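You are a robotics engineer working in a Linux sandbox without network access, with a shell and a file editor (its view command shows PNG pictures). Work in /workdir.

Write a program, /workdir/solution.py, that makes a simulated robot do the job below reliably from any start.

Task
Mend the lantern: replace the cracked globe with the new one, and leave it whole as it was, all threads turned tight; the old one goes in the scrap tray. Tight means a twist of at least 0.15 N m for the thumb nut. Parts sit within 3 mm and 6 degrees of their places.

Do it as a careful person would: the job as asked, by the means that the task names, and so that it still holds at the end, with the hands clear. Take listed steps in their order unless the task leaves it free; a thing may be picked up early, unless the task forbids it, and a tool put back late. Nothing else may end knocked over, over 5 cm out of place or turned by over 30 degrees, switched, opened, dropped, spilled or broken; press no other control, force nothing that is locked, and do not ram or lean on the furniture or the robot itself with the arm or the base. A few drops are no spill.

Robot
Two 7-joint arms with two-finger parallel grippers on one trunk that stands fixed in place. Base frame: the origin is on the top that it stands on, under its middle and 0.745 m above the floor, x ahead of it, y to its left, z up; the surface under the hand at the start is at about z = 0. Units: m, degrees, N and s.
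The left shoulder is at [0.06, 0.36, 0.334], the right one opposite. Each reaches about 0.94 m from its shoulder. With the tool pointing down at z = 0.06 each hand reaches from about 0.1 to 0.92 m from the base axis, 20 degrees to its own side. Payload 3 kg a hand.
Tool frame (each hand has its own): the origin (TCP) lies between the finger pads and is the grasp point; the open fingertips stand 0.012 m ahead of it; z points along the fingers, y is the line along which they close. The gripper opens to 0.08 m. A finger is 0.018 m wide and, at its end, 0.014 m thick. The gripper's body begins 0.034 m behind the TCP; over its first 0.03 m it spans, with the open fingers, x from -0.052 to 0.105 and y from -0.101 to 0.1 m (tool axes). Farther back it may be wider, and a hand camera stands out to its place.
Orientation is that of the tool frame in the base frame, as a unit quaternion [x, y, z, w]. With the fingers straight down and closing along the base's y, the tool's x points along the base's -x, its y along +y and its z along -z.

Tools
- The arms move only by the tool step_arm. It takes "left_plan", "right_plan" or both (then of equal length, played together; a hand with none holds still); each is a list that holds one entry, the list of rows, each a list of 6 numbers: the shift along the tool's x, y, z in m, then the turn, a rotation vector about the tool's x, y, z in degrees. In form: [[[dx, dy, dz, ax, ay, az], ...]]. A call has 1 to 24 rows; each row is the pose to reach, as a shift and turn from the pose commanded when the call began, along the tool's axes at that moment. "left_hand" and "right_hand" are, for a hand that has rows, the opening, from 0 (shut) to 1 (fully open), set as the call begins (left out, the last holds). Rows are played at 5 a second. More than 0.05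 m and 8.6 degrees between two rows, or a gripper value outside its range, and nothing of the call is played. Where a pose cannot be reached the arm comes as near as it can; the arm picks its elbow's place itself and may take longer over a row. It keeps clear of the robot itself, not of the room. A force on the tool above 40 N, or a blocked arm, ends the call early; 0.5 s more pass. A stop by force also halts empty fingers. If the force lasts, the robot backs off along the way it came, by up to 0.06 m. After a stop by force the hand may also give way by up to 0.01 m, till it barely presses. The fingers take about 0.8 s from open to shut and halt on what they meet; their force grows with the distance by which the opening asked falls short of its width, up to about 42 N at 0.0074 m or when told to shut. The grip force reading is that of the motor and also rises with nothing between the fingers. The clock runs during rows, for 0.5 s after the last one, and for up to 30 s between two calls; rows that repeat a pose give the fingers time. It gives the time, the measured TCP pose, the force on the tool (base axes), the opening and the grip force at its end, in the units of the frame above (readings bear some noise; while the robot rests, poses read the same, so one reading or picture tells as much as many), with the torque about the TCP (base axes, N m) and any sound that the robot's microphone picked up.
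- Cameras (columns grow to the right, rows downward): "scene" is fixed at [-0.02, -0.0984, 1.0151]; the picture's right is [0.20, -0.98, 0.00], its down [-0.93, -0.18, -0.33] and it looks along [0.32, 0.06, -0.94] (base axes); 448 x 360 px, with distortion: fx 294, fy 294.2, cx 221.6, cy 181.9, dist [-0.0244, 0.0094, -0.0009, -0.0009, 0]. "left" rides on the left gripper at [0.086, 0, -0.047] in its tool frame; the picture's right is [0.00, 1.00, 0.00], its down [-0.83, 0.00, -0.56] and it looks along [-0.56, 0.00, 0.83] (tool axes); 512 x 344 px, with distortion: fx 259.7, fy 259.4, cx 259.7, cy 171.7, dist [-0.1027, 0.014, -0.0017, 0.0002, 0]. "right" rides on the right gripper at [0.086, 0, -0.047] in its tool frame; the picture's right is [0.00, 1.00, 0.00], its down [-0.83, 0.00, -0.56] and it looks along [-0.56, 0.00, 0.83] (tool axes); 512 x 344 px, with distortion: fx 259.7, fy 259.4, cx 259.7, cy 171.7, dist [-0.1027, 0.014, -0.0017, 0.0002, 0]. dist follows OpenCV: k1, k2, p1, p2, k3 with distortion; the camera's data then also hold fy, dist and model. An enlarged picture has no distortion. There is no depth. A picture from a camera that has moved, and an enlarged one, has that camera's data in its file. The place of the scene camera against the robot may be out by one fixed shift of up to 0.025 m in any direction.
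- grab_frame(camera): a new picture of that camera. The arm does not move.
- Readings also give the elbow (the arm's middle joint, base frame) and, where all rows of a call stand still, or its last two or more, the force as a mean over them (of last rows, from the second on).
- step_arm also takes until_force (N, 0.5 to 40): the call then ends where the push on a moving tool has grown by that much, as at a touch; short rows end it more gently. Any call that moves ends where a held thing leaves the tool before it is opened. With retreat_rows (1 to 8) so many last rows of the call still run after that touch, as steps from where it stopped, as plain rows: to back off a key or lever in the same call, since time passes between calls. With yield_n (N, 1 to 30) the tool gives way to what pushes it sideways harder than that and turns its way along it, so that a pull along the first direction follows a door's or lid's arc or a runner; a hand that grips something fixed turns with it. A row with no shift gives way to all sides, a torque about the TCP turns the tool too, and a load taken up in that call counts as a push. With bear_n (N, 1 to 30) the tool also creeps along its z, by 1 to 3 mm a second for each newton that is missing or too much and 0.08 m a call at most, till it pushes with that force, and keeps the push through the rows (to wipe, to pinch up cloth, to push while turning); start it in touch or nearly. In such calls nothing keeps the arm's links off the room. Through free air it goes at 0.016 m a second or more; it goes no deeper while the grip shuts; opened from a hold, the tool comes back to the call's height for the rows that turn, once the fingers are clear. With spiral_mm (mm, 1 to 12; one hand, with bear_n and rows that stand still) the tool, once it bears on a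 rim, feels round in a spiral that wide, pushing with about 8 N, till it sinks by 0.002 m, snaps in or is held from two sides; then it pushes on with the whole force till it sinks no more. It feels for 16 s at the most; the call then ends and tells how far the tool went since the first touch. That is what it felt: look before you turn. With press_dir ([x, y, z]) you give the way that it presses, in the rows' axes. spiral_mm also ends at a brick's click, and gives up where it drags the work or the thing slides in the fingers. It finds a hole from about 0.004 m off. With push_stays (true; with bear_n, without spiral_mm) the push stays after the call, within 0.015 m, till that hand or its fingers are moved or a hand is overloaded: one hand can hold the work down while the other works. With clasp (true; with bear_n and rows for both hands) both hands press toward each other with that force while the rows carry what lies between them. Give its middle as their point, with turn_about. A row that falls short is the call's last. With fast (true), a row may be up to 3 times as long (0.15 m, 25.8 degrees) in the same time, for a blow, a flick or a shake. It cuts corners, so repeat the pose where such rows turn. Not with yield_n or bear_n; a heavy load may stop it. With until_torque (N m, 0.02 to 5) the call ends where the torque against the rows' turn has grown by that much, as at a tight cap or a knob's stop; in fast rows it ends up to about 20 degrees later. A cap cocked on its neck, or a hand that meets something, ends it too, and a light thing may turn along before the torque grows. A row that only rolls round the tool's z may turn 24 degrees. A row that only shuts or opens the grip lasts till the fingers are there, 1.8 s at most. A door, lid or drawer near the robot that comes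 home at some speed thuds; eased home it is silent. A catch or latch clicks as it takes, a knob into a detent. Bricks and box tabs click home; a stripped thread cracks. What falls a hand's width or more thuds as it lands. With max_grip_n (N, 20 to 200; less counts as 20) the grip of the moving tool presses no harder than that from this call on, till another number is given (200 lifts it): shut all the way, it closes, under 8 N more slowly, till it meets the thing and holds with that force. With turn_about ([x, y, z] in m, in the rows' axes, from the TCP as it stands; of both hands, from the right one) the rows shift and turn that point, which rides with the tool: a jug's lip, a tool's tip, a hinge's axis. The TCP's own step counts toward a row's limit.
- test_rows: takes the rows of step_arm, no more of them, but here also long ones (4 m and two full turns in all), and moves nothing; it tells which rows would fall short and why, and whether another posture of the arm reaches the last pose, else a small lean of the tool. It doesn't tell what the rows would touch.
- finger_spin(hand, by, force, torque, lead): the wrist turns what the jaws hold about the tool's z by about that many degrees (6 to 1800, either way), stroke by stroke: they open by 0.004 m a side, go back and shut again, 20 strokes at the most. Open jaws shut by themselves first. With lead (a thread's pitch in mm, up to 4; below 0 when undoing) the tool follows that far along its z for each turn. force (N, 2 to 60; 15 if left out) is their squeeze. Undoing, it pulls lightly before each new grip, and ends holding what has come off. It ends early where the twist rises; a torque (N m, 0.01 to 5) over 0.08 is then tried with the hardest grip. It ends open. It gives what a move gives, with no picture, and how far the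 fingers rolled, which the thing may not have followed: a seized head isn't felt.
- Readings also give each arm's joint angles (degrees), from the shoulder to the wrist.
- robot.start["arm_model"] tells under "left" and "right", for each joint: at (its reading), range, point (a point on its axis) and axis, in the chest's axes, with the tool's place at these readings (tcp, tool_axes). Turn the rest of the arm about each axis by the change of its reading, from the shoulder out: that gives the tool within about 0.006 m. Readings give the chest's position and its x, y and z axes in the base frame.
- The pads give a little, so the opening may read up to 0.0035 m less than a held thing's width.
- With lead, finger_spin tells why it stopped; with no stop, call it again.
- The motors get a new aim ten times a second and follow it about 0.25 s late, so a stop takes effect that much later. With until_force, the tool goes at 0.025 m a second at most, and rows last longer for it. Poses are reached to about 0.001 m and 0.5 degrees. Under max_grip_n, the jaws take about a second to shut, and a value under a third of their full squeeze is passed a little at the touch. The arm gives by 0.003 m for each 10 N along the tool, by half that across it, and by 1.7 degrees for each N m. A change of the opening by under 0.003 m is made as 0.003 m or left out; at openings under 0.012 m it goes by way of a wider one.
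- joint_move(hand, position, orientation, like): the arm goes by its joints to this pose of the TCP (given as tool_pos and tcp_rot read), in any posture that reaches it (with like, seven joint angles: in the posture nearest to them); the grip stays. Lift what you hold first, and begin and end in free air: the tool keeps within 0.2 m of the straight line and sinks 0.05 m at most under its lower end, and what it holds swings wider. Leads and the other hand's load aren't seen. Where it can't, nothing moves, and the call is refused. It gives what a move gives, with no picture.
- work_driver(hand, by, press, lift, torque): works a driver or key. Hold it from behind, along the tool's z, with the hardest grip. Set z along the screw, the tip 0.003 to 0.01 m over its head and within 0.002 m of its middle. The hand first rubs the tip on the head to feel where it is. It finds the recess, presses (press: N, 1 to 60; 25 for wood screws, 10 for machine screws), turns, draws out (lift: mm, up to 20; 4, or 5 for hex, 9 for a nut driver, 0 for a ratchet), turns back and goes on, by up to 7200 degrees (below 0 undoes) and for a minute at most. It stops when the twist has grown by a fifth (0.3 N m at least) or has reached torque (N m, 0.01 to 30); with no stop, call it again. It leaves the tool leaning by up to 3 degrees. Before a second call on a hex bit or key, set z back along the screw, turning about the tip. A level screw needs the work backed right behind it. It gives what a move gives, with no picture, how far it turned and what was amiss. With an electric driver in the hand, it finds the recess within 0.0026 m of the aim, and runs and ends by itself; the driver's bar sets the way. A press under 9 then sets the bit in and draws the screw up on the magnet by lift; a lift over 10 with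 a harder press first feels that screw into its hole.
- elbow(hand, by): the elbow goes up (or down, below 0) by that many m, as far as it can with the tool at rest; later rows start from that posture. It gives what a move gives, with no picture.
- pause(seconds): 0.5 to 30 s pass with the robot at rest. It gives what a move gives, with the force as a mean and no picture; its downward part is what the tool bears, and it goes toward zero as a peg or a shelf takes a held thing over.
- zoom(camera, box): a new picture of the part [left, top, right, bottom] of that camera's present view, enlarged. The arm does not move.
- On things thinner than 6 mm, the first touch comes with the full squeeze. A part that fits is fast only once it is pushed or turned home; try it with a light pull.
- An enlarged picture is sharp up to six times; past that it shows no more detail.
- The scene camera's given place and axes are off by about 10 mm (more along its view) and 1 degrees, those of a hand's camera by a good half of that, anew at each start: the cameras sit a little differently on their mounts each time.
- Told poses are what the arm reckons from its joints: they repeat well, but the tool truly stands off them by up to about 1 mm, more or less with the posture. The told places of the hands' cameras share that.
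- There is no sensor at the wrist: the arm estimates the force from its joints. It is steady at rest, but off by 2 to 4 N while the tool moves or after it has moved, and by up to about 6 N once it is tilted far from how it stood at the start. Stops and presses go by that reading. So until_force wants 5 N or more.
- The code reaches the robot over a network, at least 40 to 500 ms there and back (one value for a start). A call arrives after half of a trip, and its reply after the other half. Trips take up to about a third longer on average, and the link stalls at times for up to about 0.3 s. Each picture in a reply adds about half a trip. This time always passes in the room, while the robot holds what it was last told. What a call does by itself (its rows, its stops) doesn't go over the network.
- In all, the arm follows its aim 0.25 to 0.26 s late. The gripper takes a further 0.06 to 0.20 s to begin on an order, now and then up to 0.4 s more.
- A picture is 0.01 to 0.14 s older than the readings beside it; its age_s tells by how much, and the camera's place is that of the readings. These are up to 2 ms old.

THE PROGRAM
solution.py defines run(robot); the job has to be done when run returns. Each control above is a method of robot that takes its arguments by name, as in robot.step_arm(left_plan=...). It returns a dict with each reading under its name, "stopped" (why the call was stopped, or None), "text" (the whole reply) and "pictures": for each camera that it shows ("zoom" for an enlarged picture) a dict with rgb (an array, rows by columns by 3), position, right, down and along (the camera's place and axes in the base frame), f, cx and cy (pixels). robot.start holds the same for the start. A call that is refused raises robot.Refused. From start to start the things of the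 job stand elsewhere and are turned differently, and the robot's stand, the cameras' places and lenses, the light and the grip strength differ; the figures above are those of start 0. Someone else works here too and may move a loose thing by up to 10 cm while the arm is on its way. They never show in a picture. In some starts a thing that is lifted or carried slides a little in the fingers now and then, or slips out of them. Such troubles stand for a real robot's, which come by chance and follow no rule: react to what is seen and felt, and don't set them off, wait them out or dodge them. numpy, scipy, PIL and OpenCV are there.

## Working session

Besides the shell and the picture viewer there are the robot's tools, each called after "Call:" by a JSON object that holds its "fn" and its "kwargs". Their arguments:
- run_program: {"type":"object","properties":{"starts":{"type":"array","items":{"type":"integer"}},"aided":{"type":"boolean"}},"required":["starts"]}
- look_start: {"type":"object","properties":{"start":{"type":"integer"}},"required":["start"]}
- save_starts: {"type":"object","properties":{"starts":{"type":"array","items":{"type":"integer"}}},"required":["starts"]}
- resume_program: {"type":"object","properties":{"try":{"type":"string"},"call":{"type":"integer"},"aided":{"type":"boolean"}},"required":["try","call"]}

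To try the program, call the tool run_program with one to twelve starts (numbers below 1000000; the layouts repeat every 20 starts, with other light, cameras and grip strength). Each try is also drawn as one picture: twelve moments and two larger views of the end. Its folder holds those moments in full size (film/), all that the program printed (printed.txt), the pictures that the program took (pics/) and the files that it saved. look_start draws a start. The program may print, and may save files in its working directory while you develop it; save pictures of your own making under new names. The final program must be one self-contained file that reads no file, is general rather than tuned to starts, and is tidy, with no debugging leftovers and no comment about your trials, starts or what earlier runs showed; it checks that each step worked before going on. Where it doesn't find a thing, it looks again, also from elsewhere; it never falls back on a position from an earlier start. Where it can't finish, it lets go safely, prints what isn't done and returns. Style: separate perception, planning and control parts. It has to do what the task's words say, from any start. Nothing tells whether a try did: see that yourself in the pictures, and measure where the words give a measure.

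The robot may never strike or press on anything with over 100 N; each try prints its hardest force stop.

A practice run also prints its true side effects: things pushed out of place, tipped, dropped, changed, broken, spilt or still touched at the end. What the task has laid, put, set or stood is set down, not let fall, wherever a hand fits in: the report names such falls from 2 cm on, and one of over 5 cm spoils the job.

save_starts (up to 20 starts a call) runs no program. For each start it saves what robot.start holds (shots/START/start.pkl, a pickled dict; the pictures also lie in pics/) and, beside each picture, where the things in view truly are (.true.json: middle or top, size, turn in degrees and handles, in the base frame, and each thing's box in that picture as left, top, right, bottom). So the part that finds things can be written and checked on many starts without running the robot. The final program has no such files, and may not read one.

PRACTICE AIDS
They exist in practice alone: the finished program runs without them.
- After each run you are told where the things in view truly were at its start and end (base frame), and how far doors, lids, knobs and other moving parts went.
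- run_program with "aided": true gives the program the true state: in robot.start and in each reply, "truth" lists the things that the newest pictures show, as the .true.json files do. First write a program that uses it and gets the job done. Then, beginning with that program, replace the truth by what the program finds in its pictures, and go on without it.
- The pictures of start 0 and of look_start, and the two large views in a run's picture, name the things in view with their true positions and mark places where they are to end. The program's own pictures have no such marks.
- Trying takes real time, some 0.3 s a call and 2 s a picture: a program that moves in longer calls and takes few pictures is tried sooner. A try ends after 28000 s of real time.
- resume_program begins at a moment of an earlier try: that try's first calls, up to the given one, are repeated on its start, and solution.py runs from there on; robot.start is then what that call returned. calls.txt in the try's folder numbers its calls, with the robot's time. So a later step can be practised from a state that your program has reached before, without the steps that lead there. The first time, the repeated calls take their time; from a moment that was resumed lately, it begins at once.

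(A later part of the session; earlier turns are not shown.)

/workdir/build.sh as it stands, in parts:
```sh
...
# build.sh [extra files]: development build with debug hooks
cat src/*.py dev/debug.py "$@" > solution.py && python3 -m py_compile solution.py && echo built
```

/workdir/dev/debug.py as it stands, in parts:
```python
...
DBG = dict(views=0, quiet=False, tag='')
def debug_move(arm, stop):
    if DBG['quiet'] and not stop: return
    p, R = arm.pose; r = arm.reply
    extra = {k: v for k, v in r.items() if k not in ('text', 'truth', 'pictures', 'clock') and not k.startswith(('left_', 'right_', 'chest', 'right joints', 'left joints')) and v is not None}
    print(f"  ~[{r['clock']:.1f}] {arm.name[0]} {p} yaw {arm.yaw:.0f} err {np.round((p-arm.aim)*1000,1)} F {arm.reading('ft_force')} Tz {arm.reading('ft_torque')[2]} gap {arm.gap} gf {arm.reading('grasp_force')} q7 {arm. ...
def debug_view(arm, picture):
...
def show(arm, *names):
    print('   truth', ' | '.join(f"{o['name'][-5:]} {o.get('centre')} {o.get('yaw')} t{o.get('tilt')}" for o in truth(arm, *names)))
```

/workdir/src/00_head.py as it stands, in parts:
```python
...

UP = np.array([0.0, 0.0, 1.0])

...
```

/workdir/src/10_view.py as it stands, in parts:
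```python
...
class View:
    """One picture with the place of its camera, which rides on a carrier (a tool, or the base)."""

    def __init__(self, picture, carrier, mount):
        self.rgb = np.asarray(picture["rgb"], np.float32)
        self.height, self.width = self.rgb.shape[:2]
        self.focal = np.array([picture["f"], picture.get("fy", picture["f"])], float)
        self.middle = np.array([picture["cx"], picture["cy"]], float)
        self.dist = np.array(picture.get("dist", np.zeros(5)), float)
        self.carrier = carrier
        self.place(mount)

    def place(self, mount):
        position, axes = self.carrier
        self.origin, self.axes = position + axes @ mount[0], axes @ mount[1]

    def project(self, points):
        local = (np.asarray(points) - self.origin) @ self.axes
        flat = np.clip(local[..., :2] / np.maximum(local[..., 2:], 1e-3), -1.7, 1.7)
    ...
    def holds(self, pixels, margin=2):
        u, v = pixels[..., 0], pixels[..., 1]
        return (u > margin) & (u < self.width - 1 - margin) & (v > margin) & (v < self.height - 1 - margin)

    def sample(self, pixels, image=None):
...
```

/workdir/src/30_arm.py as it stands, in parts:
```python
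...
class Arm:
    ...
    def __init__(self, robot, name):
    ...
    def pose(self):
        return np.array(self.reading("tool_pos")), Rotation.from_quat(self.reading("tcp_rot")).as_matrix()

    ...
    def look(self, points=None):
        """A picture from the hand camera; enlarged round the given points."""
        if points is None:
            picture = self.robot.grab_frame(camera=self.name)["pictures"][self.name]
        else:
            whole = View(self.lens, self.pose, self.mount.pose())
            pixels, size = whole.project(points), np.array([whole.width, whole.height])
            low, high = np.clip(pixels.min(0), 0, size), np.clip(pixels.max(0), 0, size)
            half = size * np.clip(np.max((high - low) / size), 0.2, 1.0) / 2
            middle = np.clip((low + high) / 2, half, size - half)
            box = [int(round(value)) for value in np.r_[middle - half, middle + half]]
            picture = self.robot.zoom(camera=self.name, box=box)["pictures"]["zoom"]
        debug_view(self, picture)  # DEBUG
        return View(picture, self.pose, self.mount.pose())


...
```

Call:
{"fn": "run_program", "kwargs": {"starts": [100,101,102,103,104,105,106,107,108,109,110,111], "aided": true}}

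```text
start 100: the program ran to its end; ended at 12 s after 10 calls; force stops 0; side effects: none; picture: runs/013_start100/film.png
truly, at the start (base frame, m): lantern base middle [0.147, -0.097, 0.071], turned -145.0 degrees; new globe middle [0.246, 0.237, 0.042], turned 124.0 degrees; lantern hood middle [0.147, -0.097, 0.143], turned -145.0 degrees; thumb nut middle [0.187, -0.069, 0.139], turned -145.0 degrees; thumb nut middle [0.108, -0.124, 0.139], turned -145.0 degrees; cracked globe middle [0.147, -0.097, 0.09], turned -145.0 degrees; scrap tray top [0.305, -0.3, 0.004], turned -107.0 degrees; leaflet middle [0.579, -0.187, 0.133], turned -80.0 degrees; small tier middle [0.33, -0.57, 0.013], turned -93.0 degrees; scrap tray middle [0.305, -0.3, 0.015], turned -107.0 degrees
truly, at the end (base frame, m): lantern base middle [0.147, -0.097, 0.071], turned -145.0 degrees; new globe middle [0.246, 0.237, 0.042], turned 124.0 degrees; lantern hood middle [0.147, -0.097, 0.143], turned -145.0 degrees; thumb nut middle [0.187, -0.069, 0.139], turned -145.0 degrees; thumb nut middle [0.108, -0.124, 0.139], turned -145.0 degrees; cracked globe middle [0.147, -0.097, 0.09], turned -145.0 degrees; scrap tray top [0.305, -0.3, 0.004], turned -107.0 degrees; leaflet middle [0.579, -0.187, 0.133], turned -80.0 degrees
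  ~[0.9] l [ 0.481  -0.0556  0.42  ] yaw -0 err [-0.4 -0.1  0. ] F [-1.1, -1.0, 0.7] Tz 0.08 gap 0.0799 gf 0.1 q7 45.2 
  ~[1.9] r [ 0.3949 -0.4401  0.4199] yaw -0 err [-0.3 -0.1 -0.1] F [0.2, 1.1, -0.1] Tz 0.28 gap 0.0799 gf 0.0 q7 -12.4 
  ~[5.3] r [ 0.3831 -0.8208  0.4237] yaw -0 err [ -12.1 -380.8    3.7] F [-0.4, 0.9, 0.9] Tz 0.2 gap 0.0799 gf 0.0 q7 -44.4 
  ~[7.1] l [0.3347 0.3363 0.4744] yaw -0 err [-146.7  391.8   54.4] F [-0.9, -1.0, 1.3] Tz -0.09 gap 0.0799 gf 0.0 q7 0.0 
  ~[8.0] l [0.3501 0.3292 0.4501] yaw 0 err [ 0.1 -0.8  0.1] F [-2.2, 0.4, 3.4] Tz 0.07 gap 0.0799 gf 0.0 q7 4.4 
  ~[10.1] l [0.3491 0.0592 0.4495] yaw 0 err [-0.9 -0.8 -0.5] F [-2.1, 0.6, 2.8] Tz 0.06 gap 0.0799 gf 0.1 q7 33.8 
  ~[12.1] l [ 0.348  -0.2007  0.4484] yaw 0 err [-2.  -0.7 -1.6] F [-2.2, -0.1, 4.2] Tz -0.03 gap 0.0799 gf 0.1 q7 64.3

start 101: the program ran to its end; ended at 14 s after 10 calls; force stops 0; side effects: none; picture: runs/013_start101/film.png
truly, at the start (base frame, m): lantern base middle [0.145, 0.04, 0.071], turned -111.0 degrees; new globe middle [0.342, 0.221, 0.042], turned -135.0 degrees; lantern hood middle [0.145, 0.04, 0.143], turned -111.0 degrees; thumb nut middle [0.162, 0.085, 0.139], turned -111.0 degrees; thumb nut middle [0.127, -0.005, 0.139], turned -111.0 degrees; cracked globe middle [0.145, 0.04, 0.09], turned -111.0 degrees; scrap tray top [0.246, -0.189, 0.004], turned -63.0 degrees; leaflet middle [0.573, 0.054, 0.133], turned -89.0 degrees; folded red shorts middle [0.846, 0.357, 0.024], turned 91.0 degrees; folded grey shorts middle [0.853, 0.371, 0.008], turned 89.0 degrees; scrap tray middle [0.246, -0.189, 0.015], turned -63.0 degrees
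truly, at the end (base frame, m): lantern base middle [0.145, 0.04, 0.071], turned -111.0 degrees; new globe middle [0.342, 0.221, 0.042], turned -135.0 degrees; lantern hood middle [0.145, 0.04, 0.143], turned -111.0 degrees; thumb nut middle [0.162, 0.085, 0.139], turned -111.0 degrees; thumb nut middle [0.127, -0.005, 0.139], turned -111.0 degrees; cracked globe middle [0.145, 0.04, 0.09], turned -111.0 degrees; scrap tray top [0.246, -0.189, 0.004], turned -63.0 degrees
  ~[1.0] l [0.5935 0.333  0.4202] yaw -0 err [-0.5  0.2  0.2] F [-1.1, 0.6, 0.6] Tz 0.0 gap 0.08 gf 0.1 q7 2.8 {'head pan, tilt': [-8.0, 60.8]}
  ~[2.0] r [ 0.4791 -0.0732  0.42  ] yaw 0 err [-0.6  0.1  0. ] F [-1.8, -0.5, -0.7] Tz 0.09 gap 0.08 gf 0.2 q7 33.7 {'head pan, tilt': [-8.0, 60.8]}
  ~[6.6] r [ 0.384  -0.8205  0.4233] yaw 0 err [ -95.7 -747.2    3.3] F [-2.6, -0.3, 0.4] Tz 0.07 gap 0.08 gf 0.0 q7 -44.8 {'head pan, tilt': [-8.0, 60.8]}
  ~[8.4] l [0.3345 0.3356 0.4743] yaw -0 err [-259.5    2.8   54.3] F [-1.6, 1.6, -0.5] Tz -0.11 gap 0.08 gf 0.0 q7 0.0 {'head pan, tilt': [-8.0, 60.8]}
  ~[9.4] l [0.3503 0.3304 0.4498] yaw 0 err [ 0.3  0.4 -0.2] F [-1.7, 2.7, 0.8] Tz 0.07 gap 0.08 gf 0.1 q7 4.1 {'head pan, tilt': [-8.0, 60.8]}
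  ~[11.6] l [0.3496 0.0599 0.4509] yaw 0 err [-0.4 -0.1  0.9] F [-1.4, 2.1, 1.2] Tz -0.07 gap 0.08 gf 0.0 q7 33.6 {'head pan, tilt': [-8.0, 60.8]}
  ~[13.9] l [ 0.3502 -0.1997  0.4512] yaw 0 err [0.2 0.3 1.2] F [-1.8, 2.3, 1.3] Tz -0.15 gap 0.08 gf 0.1 q7 64.0 {'head pan, tilt': [-8.0, 60.8]}

start 102: the program ran to its end; ended at 16 s after 10 calls; force stops 0; side effects: none; picture: runs/013_start102/film.png
truly, at the start (base frame, m): lantern base middle [0.382, 0.002, 0.071], turned -80.0 degrees; new globe middle [0.211, 0.204, 0.042], turned 73.0 degrees; lantern hood middle [0.382, 0.002, 0.143], turned -80.0 degrees; thumb nut middle [0.373, 0.049, 0.139], turned -80.0 degrees; thumb nut middle [0.39, -0.045, 0.139], turned -80.0 degrees; cracked globe middle [0.382, 0.002, 0.09], turned -80.0 degrees; scrap tray top [0.328, -0.2, 0.004], turned -75.0 degrees; leaflet middle [0.575, 0.03, 0.133], turned -90.0 degrees; blue pyjama shorts middle [0.846, -0.001, 0.034], its own corners (two of the hem, then the upper outer ends) [[0.892, -0.011, 0.001], [0.883, 0.118, 0.001], [0.779, 0.117, 0.006], [0.753, -0.031, 0.002]], the middle of its top edge [0.826, 0.075, 0.001], 18% lying open; folded red shorts middle [0.846, 0.357, 0.024], turned 91.0 degrees; folded grey shorts middle [0.853, 0.371, 0.008], turned 89.0 degrees; scrap tray middle [0.328, -0.2, 0.015], turned -75.0 degrees
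truly, at the end (base frame, m): lantern base middle [0.382, 0.002, 0.071], turned -80.0 degrees; new globe middle [0.211, 0.204, 0.042], turned 73.0 degrees; lantern hood middle [0.382, 0.002, 0.143], turned -80.0 degrees; thumb nut middle [0.373, 0.049, 0.139], turned -80.0 degrees; thumb nut middle [0.39, -0.045, 0.139], turned -80.0 degrees; cracked globe middle [0.382, 0.002, 0.09], turned -80.0 degrees; scrap tray top [0.328, -0.2, 0.004], turned -75.0 degrees; scrap tray middle [0.328, -0.2, 0.015], turned -75.0 degrees
  ~[0.9] l [0.6434 0.2159 0.4197] yaw -0 err [-0.2  0.  -0.3] F [1.6, 0.0, 0.3] Tz 0.05 gap 0.08 gf 0.0 q7 14.3 {'head pan, tilt': [-3.7, 63.7]}
  ~[2.4] r [ 0.6469 -0.2184  0.4206] yaw 0 err [-0.6  0.   0.6] F [-0.2, 0.0, -1.1] Tz -0.32 gap 0.08 gf 0.1 q7 14.1 {'head pan, tilt': [-3.7, 63.7]}
  ~[6.4] r [ 0.3824 -0.8213  0.4237] yaw 0 err [-265.1 -602.9    3.7] F [-0.5, -0.5, -0.5] Tz 0.05 gap 0.08 gf 0.1 q7 -45.3 {'head pan, tilt': [-3.7, 63.7]}
  ~[8.7] l [0.335  0.3356 0.4745] yaw -0 err [-308.6  119.7   54.5] F [1.7, 1.2, 0.2] Tz 0.08 gap 0.08 gf 0.1 q7 0.2 {'head pan, tilt': [-3.7, 63.7]}
  ~[9.9] l [0.3498 0.3308 0.4502] yaw 0 err [-0.2  0.8  0.2] F [0.2, 1.1, 0.4] Tz 0.09 gap 0.08 gf 0.1 q7 4.7 {'head pan, tilt': [-3.7, 63.7]}
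  ~[12.6] l [0.3497 0.0598 0.4506] yaw 0 err [-0.3 -0.2  0.6] F [1.1, 2.7, 0.7] Tz 0.24 gap 0.08 gf 0.0 q7 33.9 {'head pan, tilt': [-3.7, 63.7]}
  ~[15.6] l [ 0.3503 -0.2     0.4493] yaw 0 err [ 0.3  0.  -0.7] F [-0.5, 2.6, -0.5] Tz 0.17 gap 0.08 gf 0.2 q7 64.0 {'head pan, tilt': [-3.7, 63.7]}

start 103: the program ran to its end; ended at 14 s after 10 calls; force stops 0; side effects: none; picture: runs/013_start103/film.png
truly, at the start (base frame, m): lantern base middle [0.194, -0.117, 0.071], turned -170.0 degrees; new globe middle [0.227, 0.069, 0.042], turned -150.0 degrees; lantern hood middle [0.194, -0.117, 0.143], turned -170.0 degrees; thumb nut middle [0.241, -0.108, 0.139], turned -170.0 degrees; thumb nut middle [0.146, -0.125, 0.139], turned -170.0 degrees; cracked globe middle [0.194, -0.117, 0.09], turned -170.0 degrees; scrap tray top [0.246, -0.327, 0.004], turned -83.0 degrees; leaflet middle [0.575, -0.146, 0.133], turned -98.0 degrees; scrap tray middle [0.246, -0.327, 0.015], turned -83.0 degrees; small tier middle [0.33, -0.57, 0.013], turned -93.0 degrees; blue pyjama shorts middle [0.846, -0.101, 0.034], its own corners (two of the hem, then the upper outer ends) [[0.892, -0.111, 0.001], [0.883, 0.018, 0.001], [0.779, 0.017, 0.006], [0.753, -0.131, 0.002]], the middle of its top edge [0.826, -0.025, 0.001], 18% lying open
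truly, at the end (base frame, m): lantern base middle [0.194, -0.117, 0.071], turned -170.0 degrees; new globe middle [0.227, 0.069, 0.042], turned -150.0 degrees; lantern hood middle [0.194, -0.117, 0.143], turned -170.0 degrees; thumb nut middle [0.241, -0.108, 0.139], turned -170.0 degrees; thumb nut middle [0.146, -0.125, 0.139], turned -170.0 degrees; cracked globe middle [0.194, -0.117, 0.09], turned -170.0 degrees; scrap tray top [0.246, -0.327, 0.004], turned -83.0 degrees; leaflet middle [0.575, -0.146, 0.133], turned -98.0 degrees
  ~[1.0] l [ 0.5562 -0.0658  0.42  ] yaw 0 err [-0.2  0.3  0. ] F [0.5, -1.3, 0.4] Tz 0.16 gap 0.08 gf 0.0 q7 41.6 
  ~[1.9] r [ 0.3224 -0.4134  0.4204] yaw 0 err [0.  0.1 0.4] F [0.3, 0.9, -1.0] Tz -0.21 gap 0.08 gf 0.1 q7 -10.8 
  ~[5.4] r [ 0.3841 -0.821   0.4231] yaw 0 err [  61.7 -407.5    3.1] F [1.8, 1.3, -1.5] Tz 0.08 gap 0.08 gf 0.1 q7 -43.9 
  ~[7.6] l [0.3352 0.3364 0.4745] yaw 0 err [-221.2  402.5   54.5] F [-1.0, -0.3, -0.7] Tz 0.07 gap 0.08 gf 0.1 q7 -0.1 
  ~[8.7] l [0.3499 0.3301 0.4501] yaw 0 err [-0.1  0.1  0.1] F [-2.6, 0.0, -0.9] Tz 0.47 gap 0.08 gf 0.0 q7 4.2 
  ~[11.0] l [0.3485 0.059  0.4501] yaw 0 err [-1.5 -1.   0.1] F [-0.4, 1.3, 0.3] Tz 0.05 gap 0.08 gf 0.1 q7 33.7 
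  ~[13.2] l [ 0.3484 -0.2004  0.4493] yaw 0 err [-1.6 -0.4 -0.7] F [-0.6, 0.0, -0.2] Tz 0.1 gap 0.08 gf 0.0 q7 64.2

start 104: the program ran to its end; ended at 13 s after 10 calls; force stops 0; side effects: none; picture: runs/013_start104/film.png
truly, at the start (base frame, m): lantern base middle [0.206, -0.2, 0.071], turned -55.0 degrees; new globe middle [0.258, 0.1, 0.042], turned 72.0 degrees; lantern hood middle [0.206, -0.2, 0.143], turned -55.0 degrees; thumb nut middle [0.179, -0.161, 0.139], turned -55.0 degrees; thumb nut middle [0.233, -0.24, 0.139], turned -55.0 degrees; cracked globe middle [0.206, -0.2, 0.09], turned -55.0 degrees; scrap tray top [0.291, -0.405, 0.004], turned -105.0 degrees; leaflet middle [0.537, -0.245, 0.133], turned -83.0 degrees; scrap tray middle [0.291, -0.405, 0.015], turned -105.0 degrees; small tier middle [0.33, -0.67, 0.013], turned -93.0 degrees; blue pyjama shorts middle [0.846, -0.201, 0.034], its own corners (two of the hem, then the upper outer ends) [[0.892, -0.211, 0.001], [0.883, -0.082, 0.001], [0.779, -0.083, 0.006], [0.753, -0.231, 0.002]], the middle of its top edge [0.826, -0.125, 0.001], 18% lying open; folded red shorts middle [0.846, 0.157, 0.024], turned 91.0 degrees; folded grey shorts middle [0.853, 0.171, 0.008], turned 89.0 degrees
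truly, at the end (base frame, m): lantern base middle [0.206, -0.2, 0.071], turned -55.0 degrees; new globe middle [0.258, 0.1, 0.042], turned 72.0 degrees; lantern hood middle [0.206, -0.2, 0.143], turned -55.0 degrees; thumb nut middle [0.179, -0.161, 0.139], turned -55.0 degrees; thumb nut middle [0.233, -0.24, 0.139], turned -55.0 degrees; cracked globe middle [0.206, -0.2, 0.09], turned -55.0 degrees; scrap tray top [0.291, -0.405, 0.004], turned -105.0 degrees; leaflet middle [0.537, -0.245, 0.133], turned -83.0 degrees; small tier middle [0.33, -0.67, 0.013], turned -93.0 degrees
  ~[0.9] l [ 0.6187 -0.0243  0.4201] yaw -0 err [0.  0.3 0.1] F [-0.6, 2.1, 1.2] Tz 0.07 gap 0.0801 gf 0.1 q7 35.7 
  ~[2.1] r [ 0.4577 -0.4912  0.4208] yaw 0 err [-0.2  0.4  0.8] F [-2.1, -0.5, -0.2] Tz 0.0 gap 0.0801 gf 0.1 q7 -18.3 
  ~[5.6] r [ 0.3827 -0.8214  0.4237] yaw 0 err [ -75.2 -329.8    3.7] F [-0.6, -1.0, -1.4] Tz -0.09 gap 0.0801 gf 0.0 q7 -44.6 
  ~[7.8] l [0.3343 0.3361 0.4743] yaw -0 err [-284.4  360.7   54.3] F [0.3, 0.1, 0.7] Tz 0.1 gap 0.0801 gf 0.0 q7 0.0 
  ~[8.8] l [0.3507 0.3297 0.4504] yaw 0 err [ 0.7 -0.3  0.4] F [-0.9, 0.6, 2.2] Tz 0.1 gap 0.0801 gf 0.0 q7 4.3 
  ~[10.8] l [0.3504 0.0593 0.4497] yaw 0 err [ 0.4 -0.7 -0.3] F [0.9, 1.2, 0.9] Tz 0.04 gap 0.0801 gf 0.0 q7 33.7 
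  ~[13.0] l [ 0.3506 -0.2005  0.4503] yaw 0 err [ 0.6 -0.5  0.3] F [-0.4, 1.4, 0.0] Tz 0.17 gap 0.0801 gf 0.0 q7 64.1

start 105: the program ran to its end; ended at 14 s after 9 calls; force stops 0; side effects: none; picture: runs/013_start105/film.png
truly, at the start (base frame, m): lantern base middle [0.355, -0.014, 0.071], turned -60.0 degrees; new globe middle [0.343, 0.17, 0.042], turned 151.0 degrees; lantern hood middle [0.355, -0.014, 0.143], turned -60.0 degrees; thumb nut middle [0.331, 0.028, 0.139], turned -60.0 degrees; thumb nut middle [0.379, -0.055, 0.139], turned -60.0 degrees; cracked globe middle [0.355, -0.014, 0.09], turned -60.0 degrees; scrap tray top [0.28, -0.227, 0.004], turned -72.0 degrees; leaflet middle [0.575, 0.03, 0.133], turned -90.0 degrees; scrap tray middle [0.28, -0.227, 0.015], turned -72.0 degrees
truly, at the end (base frame, m): lantern base middle [0.355, -0.014, 0.071], turned -60.0 degrees; new globe middle [0.343, 0.17, 0.042], turned 151.0 degrees; lantern hood middle [0.355, -0.014, 0.143], turned -60.0 degrees; thumb nut middle [0.331, 0.028, 0.139], turned -60.0 degrees; thumb nut middle [0.379, -0.055, 0.139], turned -60.0 degrees; cracked globe middle [0.355, -0.014, 0.09], turned -60.0 degrees; scrap tray top [0.28, -0.227, 0.004], turned -72.0 degrees; scrap tray middle [0.28, -0.227, 0.015], turned -72.0 degrees
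  ~[1.0] r [ 0.5426 -0.214   0.4199] yaw -0 err [-0.1  0.5 -0.1] F [-1.7, 1.4, -0.7] Tz 0.1 gap 0.08 gf 0.0 q7 16.1 
  ~[4.8] r [ 0.3821 -0.8213  0.4232] yaw -0 err [-160.6 -606.8    3.2] F [-0.4, 0.3, 0.1] Tz 0.05 gap 0.08 gf 0.1 q7 -46.0 
  ~[6.8] l [0.335  0.3367 0.4746] yaw -0 err [-191.6  149.1   64. ] F [0.4, 0.5, -0.7] Tz 0.11 gap 0.08 gf 0.1 q7 0.0 
  ~[8.0] l [0.3493 0.3292 0.4497] yaw 0 err [-0.7 -0.8 -0.3] F [0.7, 1.7, 0.5] Tz 0.33 gap 0.08 gf 0.1 q7 4.2 
  ~[10.5] l [0.3478 0.0588 0.4492] yaw 0 err [-2.2 -1.2 -0.8] F [0.2, 0.9, -0.1] Tz 0.13 gap 0.08 gf 0.0 q7 33.6 
  ~[13.2] l [ 0.3466 -0.2005  0.4484] yaw 0 err [-3.4 -0.5 -1.6] F [-0.3, 0.3, -0.1] Tz 0.3 gap 0.08 gf 0.0 q7 63.9

start 106: the program ran to its end; ended at 13 s after 9 calls; force stops 0; side effects: none; picture: runs/013_start106/film.png
truly, at the start (base frame, m): lantern base middle [0.31, -0.005, 0.071], turned -47.0 degrees; new globe middle [0.226, 0.221, 0.042], turned 135.0 degrees; lantern hood middle [0.31, -0.005, 0.143], turned -47.0 degrees; thumb nut middle [0.278, 0.03, 0.139], turned -47.0 degrees; thumb nut middle [0.343, -0.041, 0.139], turned -47.0 degrees; cracked globe middle [0.31, -0.005, 0.09], turned -47.0 degrees; scrap tray top [0.336, -0.206, 0.004], turned -99.0 degrees; leaflet middle [0.575, 0.03, 0.133], turned -90.0 degrees; scrap tray middle [0.336, -0.206, 0.015], turned -99.0 degrees
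truly, at the end (base frame, m): lantern base middle [0.31, -0.005, 0.071], turned -47.0 degrees; new globe middle [0.226, 0.221, 0.042], turned 135.0 degrees; lantern hood middle [0.31, -0.005, 0.143], turned -47.0 degrees; thumb nut middle [0.278, 0.03, 0.139], turned -47.0 degrees; thumb nut middle [0.343, -0.041, 0.139], turned -47.0 degrees; cracked globe middle [0.31, -0.005, 0.09], turned -47.0 degrees; scrap tray top [0.336, -0.206, 0.004], turned -99.0 degrees; scrap tray middle [0.336, -0.206, 0.015], turned -99.0 degrees
  ~[1.0] r [ 0.5394 -0.2398  0.4203] yaw 0 err [-0.5  0.3  0.3] F [0.0, 0.7, 0.2] Tz -0.02 gap 0.0801 gf 0.1 q7 13.1 
  ~[4.8] r [ 0.3826 -0.8214  0.4235] yaw 0 err [-157.3 -581.3    3.5] F [-1.9, 0.9, 1.6] Tz 0.01 gap 0.0801 gf 0.1 q7 -44.5 
  ~[6.7] l [0.3345 0.336  0.4749] yaw 0 err [-301.   114.6   68. ] F [-0.9, -0.2, 1.0] Tz -0.14 gap 0.0801 gf 0.1 q7 0.1 
  ~[7.8] l [0.3499 0.3298 0.4495] yaw 0 err [-0.1 -0.2 -0.5] F [0.2, 0.1, 1.1] Tz 0.02 gap 0.0801 gf 0.0 q7 4.4 
  ~[10.3] l [0.3499 0.0599 0.4492] yaw 0 err [-0.1 -0.1 -0.8] F [0.5, -0.6, 1.0] Tz -0.23 gap 0.0801 gf 0.0 q7 33.6 
  ~[12.9] l [ 0.3499 -0.2     0.4489] yaw 0 err [-0.1  0.  -1.1] F [0.8, 0.4, -0.8] Tz -0.04 gap 0.0801 gf 0.1 q7 63.9

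start 107: the program ran to its end; ended at 14 s after 10 calls; force stops 0; side effects: none; picture: runs/013_start107/film.png
truly, at the start (base frame, m): lantern base middle [0.224, 0.066, 0.071], turned -127.0 degrees; new globe middle [0.239, 0.301, 0.042], turned -155.0 degrees; lantern hood middle [0.224, 0.066, 0.143], turned -127.0 degrees; thumb nut middle [0.253, 0.105, 0.139], turned -127.0 degrees; thumb nut middle [0.195, 0.028, 0.139], turned -127.0 degrees; cracked globe middle [0.224, 0.066, 0.09], turned -127.0 degrees; scrap tray top [0.257, -0.166, 0.004], turned -114.0 degrees; leaflet middle [0.547, 0.077, 0.133], turned -90.0 degrees; parts tray middle [0.28, 0.316, 0.008], turned -93.0 degrees; blue pyjama shorts middle [0.846, 0.049, 0.034], its own corners (two of the hem, then the upper outer ends) [[0.892, 0.039, 0.001], [0.883, 0.168, 0.001], [0.779, 0.167, 0.006], [0.753, 0.019, 0.002]], the middle of its top edge [0.826, 0.125, 0.001], 18% lying open
truly, at the end (base frame, m): lantern base middle [0.224, 0.066, 0.071], turned -127.0 degrees; new globe middle [0.239, 0.301, 0.042], turned -155.0 degrees; lantern hood middle [0.224, 0.066, 0.143], turned -127.0 degrees; thumb nut middle [0.253, 0.105, 0.139], turned -127.0 degrees; thumb nut middle [0.195, 0.028, 0.139], turned -127.0 degrees; cracked globe middle [0.224, 0.066, 0.09], turned -127.0 degrees; scrap tray top [0.257, -0.166, 0.004], turned -114.0 degrees
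  ~[1.3] l [0.4464 0.38   0.4206] yaw 0 err [ 0.2 -0.4  0.6] F [-2.9, 1.9, -1.1] Tz 0.06 gap 0.0801 gf 0.1 q7 -3.3 
  ~[2.4] r [ 0.5473 -0.0457  0.4203] yaw -0 err [-0.4 -0.1  0.3] F [1.2, 0.1, -0.9] Tz 0.05 gap 0.0801 gf 0.1 q7 33.0 
  ~[6.2] r [ 0.3822 -0.8213  0.4235] yaw -0 err [-165.5 -775.7    3.5] F [0.1, -0.4, 0.5] Tz 0.25 gap 0.0801 gf 0.1 q7 -45.1 
  ~[8.0] l [0.3345 0.3356 0.4741] yaw 0 err [-111.7  -44.8   54.1] F [-3.7, 1.2, -2.3] Tz 0.22 gap 0.0801 gf 0.1 q7 0.0 
  ~[9.1] l [0.3503 0.3301 0.4496] yaw 0 err [ 0.3  0.1 -0.4] F [-3.5, 1.7, -0.1] Tz 0.14 gap 0.0801 gf 0.1 q7 4.1 
  ~[11.4] l [0.349  0.0596 0.4504] yaw 0 err [-1.  -0.4  0.4] F [-3.8, 1.8, -0.7] Tz 0.09 gap 0.0801 gf 0.0 q7 33.6 
  ~[13.7] l [ 0.3485 -0.2003  0.4496] yaw 0 err [-1.5 -0.3 -0.4] F [-3.7, 3.0, -2.0] Tz 0.21 gap 0.0801 gf 0.1 q7 64.2

start 108: the program ran to its end; ended at 16 s after 10 calls; force stops 0; side effects: none; picture: runs/013_start108/film.png
truly, at the start (base frame, m): lantern base middle [0.261, 0.012, 0.071], turned -100.0 degrees; new globe middle [0.247, 0.302, 0.042], turned -169.0 degrees; lantern hood middle [0.261, 0.012, 0.143], turned -100.0 degrees; thumb nut middle [0.27, 0.059, 0.139], turned -100.0 degrees; thumb nut middle [0.253, -0.035, 0.139], turned -100.0 degrees; cracked globe middle [0.261, 0.012, 0.09], turned -100.0 degrees; scrap tray top [0.366, -0.218, 0.004], turned -95.0 degrees; leaflet middle [0.576, -0.055, 0.133], turned -94.0 degrees; scrap tray middle [0.366, -0.218, 0.015], turned -95.0 degrees; parts tray middle [0.297, 0.299, 0.008], turned -95.0 degrees; folded red shorts middle [0.846, 0.357, 0.024], turned 91.0 degrees
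truly, at the end (base frame, m): lantern base middle [0.261, 0.012, 0.071], turned -100.0 degrees; new globe middle [0.247, 0.302, 0.042], turned -169.0 degrees; lantern hood middle [0.261, 0.012, 0.143], turned -100.0 degrees; thumb nut middle [0.27, 0.059, 0.139], turned -100.0 degrees; thumb nut middle [0.253, -0.035, 0.139], turned -100.0 degrees; cracked globe middle [0.261, 0.012, 0.09], turned -100.0 degrees; scrap tray top [0.366, -0.218, 0.004], turned -95.0 degrees; scrap tray middle [0.366, -0.218, 0.015], turned -95.0 degrees
  ~[1.1] l [0.5474 0.2691 0.4206] yaw -0 err [-0.5  0.1  0.6] F [-0.1, 1.5, -0.5] Tz -0.01 gap 0.0802 gf 0.0 q7 9.8 
  ~[2.6] r [ 0.5427 -0.162   0.4199] yaw -0 err [-0.1  0.3 -0.1] F [-1.3, -0.4, -0.9] Tz 0.07 gap 0.0802 gf 0.2 q7 21.8 
  ~[6.5] r [ 0.3823 -0.8211  0.4235] yaw -0 err [-160.5 -658.8    3.5] F [1.5, 1.3, 0.2] Tz 0.02 gap 0.0802 gf 0.1 q7 -45.3 
  ~[8.5] l [0.334  0.3362 0.4748] yaw -0 err [-213.9   67.2   54.8] F [-0.2, -0.1, 0.0] Tz -0.02 gap 0.0802 gf 0.1 q7 0.0 
  ~[9.7] l [0.3505 0.3294 0.4496] yaw 0 err [ 0.5 -0.6 -0.4] F [0.6, 1.1, 1.0] Tz 0.12 gap 0.0802 gf 0.0 q7 4.1 
  ~[12.4] l [0.3498 0.0594 0.4501] yaw 0 err [-0.2 -0.6  0.1] F [0.7, 0.5, 0.8] Tz 0.08 gap 0.0802 gf 0.0 q7 33.7 
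  ~[15.0] l [ 0.3494 -0.2009  0.4498] yaw 0 err [-0.6 -0.9 -0.2] F [-0.1, -0.5, 0.5] Tz 0.06 gap 0.0802 gf 0.1 q7 64.2

start 109: the program ran to its end; ended at 12 s after 9 calls; force stops 0; side effects: none; picture: runs/013_start109/film.png
truly, at the start (base frame, m): lantern base middle [0.373, -0.001, 0.071], turned -92.0 degrees; new globe middle [0.255, 0.252, 0.042], turned -175.0 degrees; lantern hood middle [0.373, -0.001, 0.143], turned -92.0 degrees; thumb nut middle [0.375, 0.047, 0.139], turned -92.0 degrees; thumb nut middle [0.371, -0.049, 0.139], turned -92.0 degrees; cracked globe middle [0.373, -0.001, 0.09], turned -92.0 degrees; scrap tray top [0.301, -0.254, 0.004], turned -95.0 degrees; leaflet middle [0.575, 0.03, 0.133], turned -90.0 degrees; parts tray middle [0.296, 0.298, 0.008], turned -83.0 degrees
truly, at the end (base frame, m): lantern base middle [0.373, -0.001, 0.071], turned -92.0 degrees; new globe middle [0.255, 0.252, 0.042], turned -175.0 degrees; lantern hood middle [0.373, -0.001, 0.143], turned -92.0 degrees; thumb nut middle [0.375, 0.047, 0.139], turned -92.0 degrees; thumb nut middle [0.371, -0.049, 0.139], turned -92.0 degrees; cracked globe middle [0.373, -0.001, 0.09], turned -92.0 degrees; scrap tray top [0.301, -0.254, 0.004], turned -95.0 degrees; scrap tray middle [0.301, -0.254, 0.015], turned -95.0 degrees
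  ~[0.9] l [0.5154 0.2447 0.4204] yaw 0 err [0.  0.  0.4] F [-0.3, 1.3, 0.3] Tz 0.01 gap 0.0799 gf 0.2 q7 12.2 
  ~[4.7] r [ 0.3823 -0.8214  0.4233] yaw 0 err [-178.6 -573.6   12.5] F [-1.1, -0.4, -0.8] Tz -0.11 gap 0.0799 gf 0.1 q7 -46.5 
  ~[6.4] l [0.3353 0.336  0.4743] yaw 0 err [-180.1   91.3   54.3] F [0.2, -0.4, -1.0] Tz 0.07 gap 0.0799 gf 0.0 q7 -0.4 
  ~[7.3] l [0.3492 0.3302 0.45  ] yaw 0 err [-0.8  0.2  0. ] F [-1.3, -0.9, -0.4] Tz 0.07 gap 0.0799 gf 0.0 q7 3.7 
  ~[9.4] l [0.349  0.0595 0.4504] yaw 0 err [-1.  -0.5  0.4] F [-1.2, -0.2, -0.2] Tz 0.1 gap 0.0799 gf 0.1 q7 33.5 
  ~[11.4] l [ 0.3483 -0.1997  0.4506] yaw 0 err [-1.7  0.3  0.6] F [-0.1, -0.9, -0.3] Tz -0.04 gap 0.0799 gf 0.0 q7 64.3

start 110: the program ran to its end; ended at 15 s after 10 calls; force stops 0; side effects: none; picture: runs/013_start110/film.png
truly, at the start (base frame, m): lantern base middle [0.224, -0.097, 0.071], turned -108.0 degrees; new globe middle [0.33, 0.112, 0.042], turned 79.0 degrees; lantern hood middle [0.224, -0.097, 0.143], turned -108.0 degrees; thumb nut middle [0.239, -0.052, 0.139], turned -108.0 degrees; thumb nut middle [0.208, -0.143, 0.139], turned -108.0 degrees; cracked globe middle [0.224, -0.097, 0.09], turned -108.0 degrees; scrap tray top [0.273, -0.294, 0.004], turned -103.0 degrees; leaflet middle [0.571, -0.094, 0.133], turned -89.0 degrees; blue pyjama shorts middle [0.846, -0.101, 0.034], its own corners (two of the hem, then the upper outer ends) [[0.892, -0.111, 0.001], [0.883, 0.018, 0.001], [0.779, 0.017, 0.006], [0.753, -0.131, 0.002]], the middle of its top edge [0.826, -0.025, 0.001], 18% lying open; parts tray middle [0.289, 0.175, 0.008], turned -76.0 degrees
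truly, at the end (base frame, m): lantern base middle [0.224, -0.097, 0.071], turned -108.0 degrees; new globe middle [0.33, 0.112, 0.042], turned 79.0 degrees; lantern hood middle [0.224, -0.097, 0.143], turned -108.0 degrees; thumb nut middle [0.239, -0.052, 0.139], turned -108.0 degrees; thumb nut middle [0.208, -0.143, 0.139], turned -108.0 degrees; cracked globe middle [0.224, -0.097, 0.09], turned -108.0 degrees; scrap tray top [0.273, -0.294, 0.004], turned -103.0 degrees; leaflet middle [0.571, -0.094, 0.133], turned -89.0 degrees
  ~[1.2] l [0.5587 0.016  0.4202] yaw -0 err [-0.4  0.1  0.2] F [-0.4, -1.0, -0.1] Tz 0.04 gap 0.0799 gf 0.0 q7 35.0 
  ~[2.1] r [ 0.5258 -0.4223  0.4197] yaw 0 err [-0.2  0.2 -0.3] F [-0.7, 0.2, -0.6] Tz -0.2 gap 0.0799 gf 0.1 q7 -7.7 
  ~[5.9] r [ 0.3833 -0.8208  0.4234] yaw 0 err [-142.7 -398.3    3.4] F [-2.1, -0.4, 0.1] Tz -0.27 gap 0.0799 gf 0.0 q7 -43.4 
  ~[8.1] l [0.3347 0.3366 0.4745] yaw -0 err [-224.4  320.7   54.5] F [-0.3, -0.7, 1.2] Tz 0.14 gap 0.0799 gf 0.3 q7 -0.2 
  ~[9.2] l [0.3503 0.3289 0.4497] yaw 0 err [ 0.3 -1.1 -0.3] F [0.3, -1.4, 0.4] Tz 0.05 gap 0.0799 gf 0.0 q7 4.3 
  ~[11.6] l [0.3496 0.0586 0.4491] yaw 0 err [-0.4 -1.4 -0.9] F [0.7, -1.3, 0.5] Tz 0.16 gap 0.0799 gf 0.0 q7 33.7 
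  ~[14.1] l [ 0.349  -0.2008  0.4478] yaw 0 err [-1.  -0.8 -2.2] F [-0.2, -1.9, 0.0] Tz 0.11 gap 0.0799 gf 0.0 q7 64.1

start 111: the program ran to its end; ended at 15 s after 9 calls; force stops 0; side effects: none; picture: runs/013_start111/film.png
truly, at the start (base frame, m): lantern base middle [0.268, 0.085, 0.071], turned -127.0 degrees; new globe middle [0.34, 0.258, 0.042], turned 143.0 degrees; lantern hood middle [0.268, 0.085, 0.143], turned -127.0 degrees; thumb nut middle [0.297, 0.123, 0.139], turned -127.0 degrees; thumb nut middle [0.24, 0.046, 0.139], turned -127.0 degrees; cracked globe middle [0.268, 0.085, 0.09], turned -127.0 degrees; scrap tray top [0.25, -0.151, 0.004], turned -75.0 degrees; leaflet middle [0.575, 0.08, 0.133], turned -90.0 degrees; parts tray middle [0.322, 0.334, 0.008], turned -88.0 degrees
truly, at the end (base frame, m): lantern base middle [0.268, 0.085, 0.071], turned -127.0 degrees; new globe middle [0.34, 0.258, 0.042], turned 143.0 degrees; lantern hood middle [0.268, 0.085, 0.143], turned -127.0 degrees; thumb nut middle [0.297, 0.123, 0.139], turned -127.0 degrees; thumb nut middle [0.24, 0.046, 0.139], turned -127.0 degrees; cracked globe middle [0.268, 0.085, 0.09], turned -127.0 degrees; scrap tray top [0.25, -0.151, 0.004], turned -75.0 degrees
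  ~[1.1] l [0.4125 0.3455 0.4211] yaw 0 err [-0.6  0.3  1.1] F [0.4, -1.1, -2.3] Tz 0.0 gap 0.08 gf 0.2 q7 2.5 
  ~[4.9] r [ 0.3832 -0.8205  0.4231] yaw 0 err [ -98.7 -769.4   17.6] F [0.3, 2.4, 2.6] Tz -0.11 gap 0.08 gf 0.1 q7 -45.6 
  ~[7.0] l [0.335  0.336  0.4742] yaw 0 err [-78.1  -9.2  54.2] F [0.8, 1.2, -0.7] Tz 0.11 gap 0.08 gf 0.0 q7 -0.3 
  ~[8.3] l [0.35   0.3299 0.4497] yaw 0 err [ 0.  -0.1 -0.3] F [-0.8, -0.1, 1.6] Tz 0.21 gap 0.08 gf 0.1 q7 4.0 
  ~[11.2] l [0.3488 0.0593 0.4507] yaw 0 err [-1.2 -0.7  0.7] F [-0.3, 2.3, 0.9] Tz 0.17 gap 0.08 gf 0.0 q7 33.6 
  ~[14.1] l [ 0.3491 -0.1998  0.4499] yaw 0 err [-0.9  0.2 -0.1] F [0.1, 0.2, 1.4] Tz 0.08 gap 0.08 gf 0.1 q7 64.1
```

```bash
cd /workdir; python3 - <<'E'
s=open('dev/debug.py').read()
s=s.replace("def debug_move(arm, stop):","def log(*a):\n    with open('log.txt','a') as f: print(*a,file=f)\ndef debug_move(arm, stop):")
s=s.replace('''    print(f"  ~[''','''    log(f"  ~[''').replace("('left_', 'right_', 'chest',","('left_', 'right_', 'chest', 'head pan',")
s=s.replace("    print('   truth'","    log('   truth'")
open('dev/debug.py','w').write(s)
E
cat > dev/lib.py <<'E'
# offline helpers: exec sources, load saved views
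import glob,pickle,sys,os
import numpy as np, cv2
exec(''.join(open(f).read() for f in sorted(glob.glob('/workdir/src/*.py'))),globals())
np.set_printoptions(precision=4, suppress=True, linewidth=200)
def log(*a): pass
def load(run,tag=None):
    out=[]
    with open(f'/workdir/runs/{run}/views.pkl','rb') as f:
        try:
            while True:
                v=pickle.load(f)
                if tag is None or v['tag'].startswith(tag): out.append(v)
        except EOFError: pass
    return out
def mkview(v,mount=None):
    pic=dict(v['pic']); pic['rgb']=cv2.imdecode(pic['rgb'],1)
    return View(pic,v['pose'],mount or v['mount'],v['gap'])
def save(name,ims,cols=4,labels=None,scale=1):
    ims=[np.clip(i,0,255).astype(np.uint8) for i in ims]; ims=[np.dstack([i]*3) if i.ndim==2 else i for i in ims]
    ims=[cv2.resize(i,None,fx=scale,fy=scale,interpolation=cv2.INTER_AREA) for i in ims]
    h=max(i.shape[0] for i in ims); w=max(i.shape[1] for i in ims); rows=-(-len(ims)//cols)
    out=np.zeros((rows*h,cols*w,3),np.uint8)
    for k,i in enumerate(ims):
        i=np.ascontiguousarray(i)
        if labels: cv2.putText(i,str(labels[k]),(3,13),0,0.45,(255,255,0),1)
        out[k//cols*h:k//cols*h+i.shape[0],k%cols*w:k%cols*w+i.shape[1]]=i
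    cv2.imwrite(name,out[...,::-1])
def things(vs):
    T={}
    for v in vs:
        for o in v['truth'] or []:
            if 'centre' in o: T[o['name']]=o
    return T
def draw(im,view,pts,col=(255,0,255)):
    for p in view.project(np.asarray(pts).reshape(-1,3)):
        if 0<=p[0]<im.shape[1] and 0<=p[1]<im.shape[0]: im[int(p[1]+.5)%im.shape[0],int(p[0]+.5)%im.shape[1]]=col
E
python3 - <<'E'
s=open('/workdir/src/10_view.py').read()
s=s.replace("def __init__(self, picture, carrier, mount):","def __init__(self, picture, carrier, mount, gap):")
s=s.replace('''        self.carrier = carrier
        self.place(mount)
''','''        self.carrier = carrier
        self.place(mount)
        self.clear = np.ones((self.height, self.width), np.uint8)
        for side in (-1, 1):
            for part in FINGER_PARTS:
                corners = [[x * half, side * (gap / 2 + y), z] for z, half, ys in part for x in (-1, 1) for y in ys]
                outline = self.project(carrier[0] + np.array(corners) @ carrier[1].T)
                cv2.fillConvexPoly(self.clear, cv2.convexHull(outline.round().astype(np.int32)), 0)
''')
s=s.replace('''"""One picture with the place of its camera, which rides on a carrier (a tool, or the base)."""''','''"""One picture with the place of its camera, which rides on a tool (the carrier) whose fingers are gap apart."""''')
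s=s.replace('''        return (u > margin) & (u < self.width - 1 - margin) & (v > margin) & (v < self.height - 1 - margin)
''','''        inside = (u > margin) & (u < self.width - 1 - margin) & (v > margin) & (v < self.height - 1 - margin)
        return inside & (self.clear[np.where(inside, v, 0).astype(int), np.where(inside, u, 0).astype(int)] > 0)
''')
open('/workdir/src/10_view.py','w').write(s)
s=open('/workdir/src/00_head.py').read()
s=s.replace("UP = np.array",'''# A finger as blocks between cross sections: (tool z, half width, span outward from the pad).
FINGER_PARTS = [[(0.013, 0.010, (-0.0005, 0.011)), (-0.009, 0.011, (-0.0005, 0.017))],
                [(-0.007, 0.011, (0.003, 0.017)), (-0.034, 0.012, (0.008, 0.028))]]

UP = np.array''')
open('/workdir/src/00_head.py','w').write(s)
s=open('/workdir/src/30_arm.py').read()
s=s.replace("View(self.lens, self.pose, self.mount.pose())","View(self.lens, self.pose, self.mount.pose(), self.gap)").replace("View(picture, self.pose, self.mount.pose())","View(picture, self.pose, self.mount.pose(), self.gap)")
open('/workdir/src/30_arm.py','w').write(s)
E
python3 - <<'E'
from dev.lib import *
ims=[]
for s in (100,102,104,105,107,111):
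    for v in load(f'013_start{s}'):
        w=mkview(v); im=w.rgb.copy(); e=cv2.morphologyEx(w.clear,cv2.MORPH_GRADIENT,np.ones((2,2),np.uint8))>0; im[e]=(255,0,255); ims.append(im)
save('my/a.png',ims,3,scale=0.85)
E
```

```text
(no output)
```

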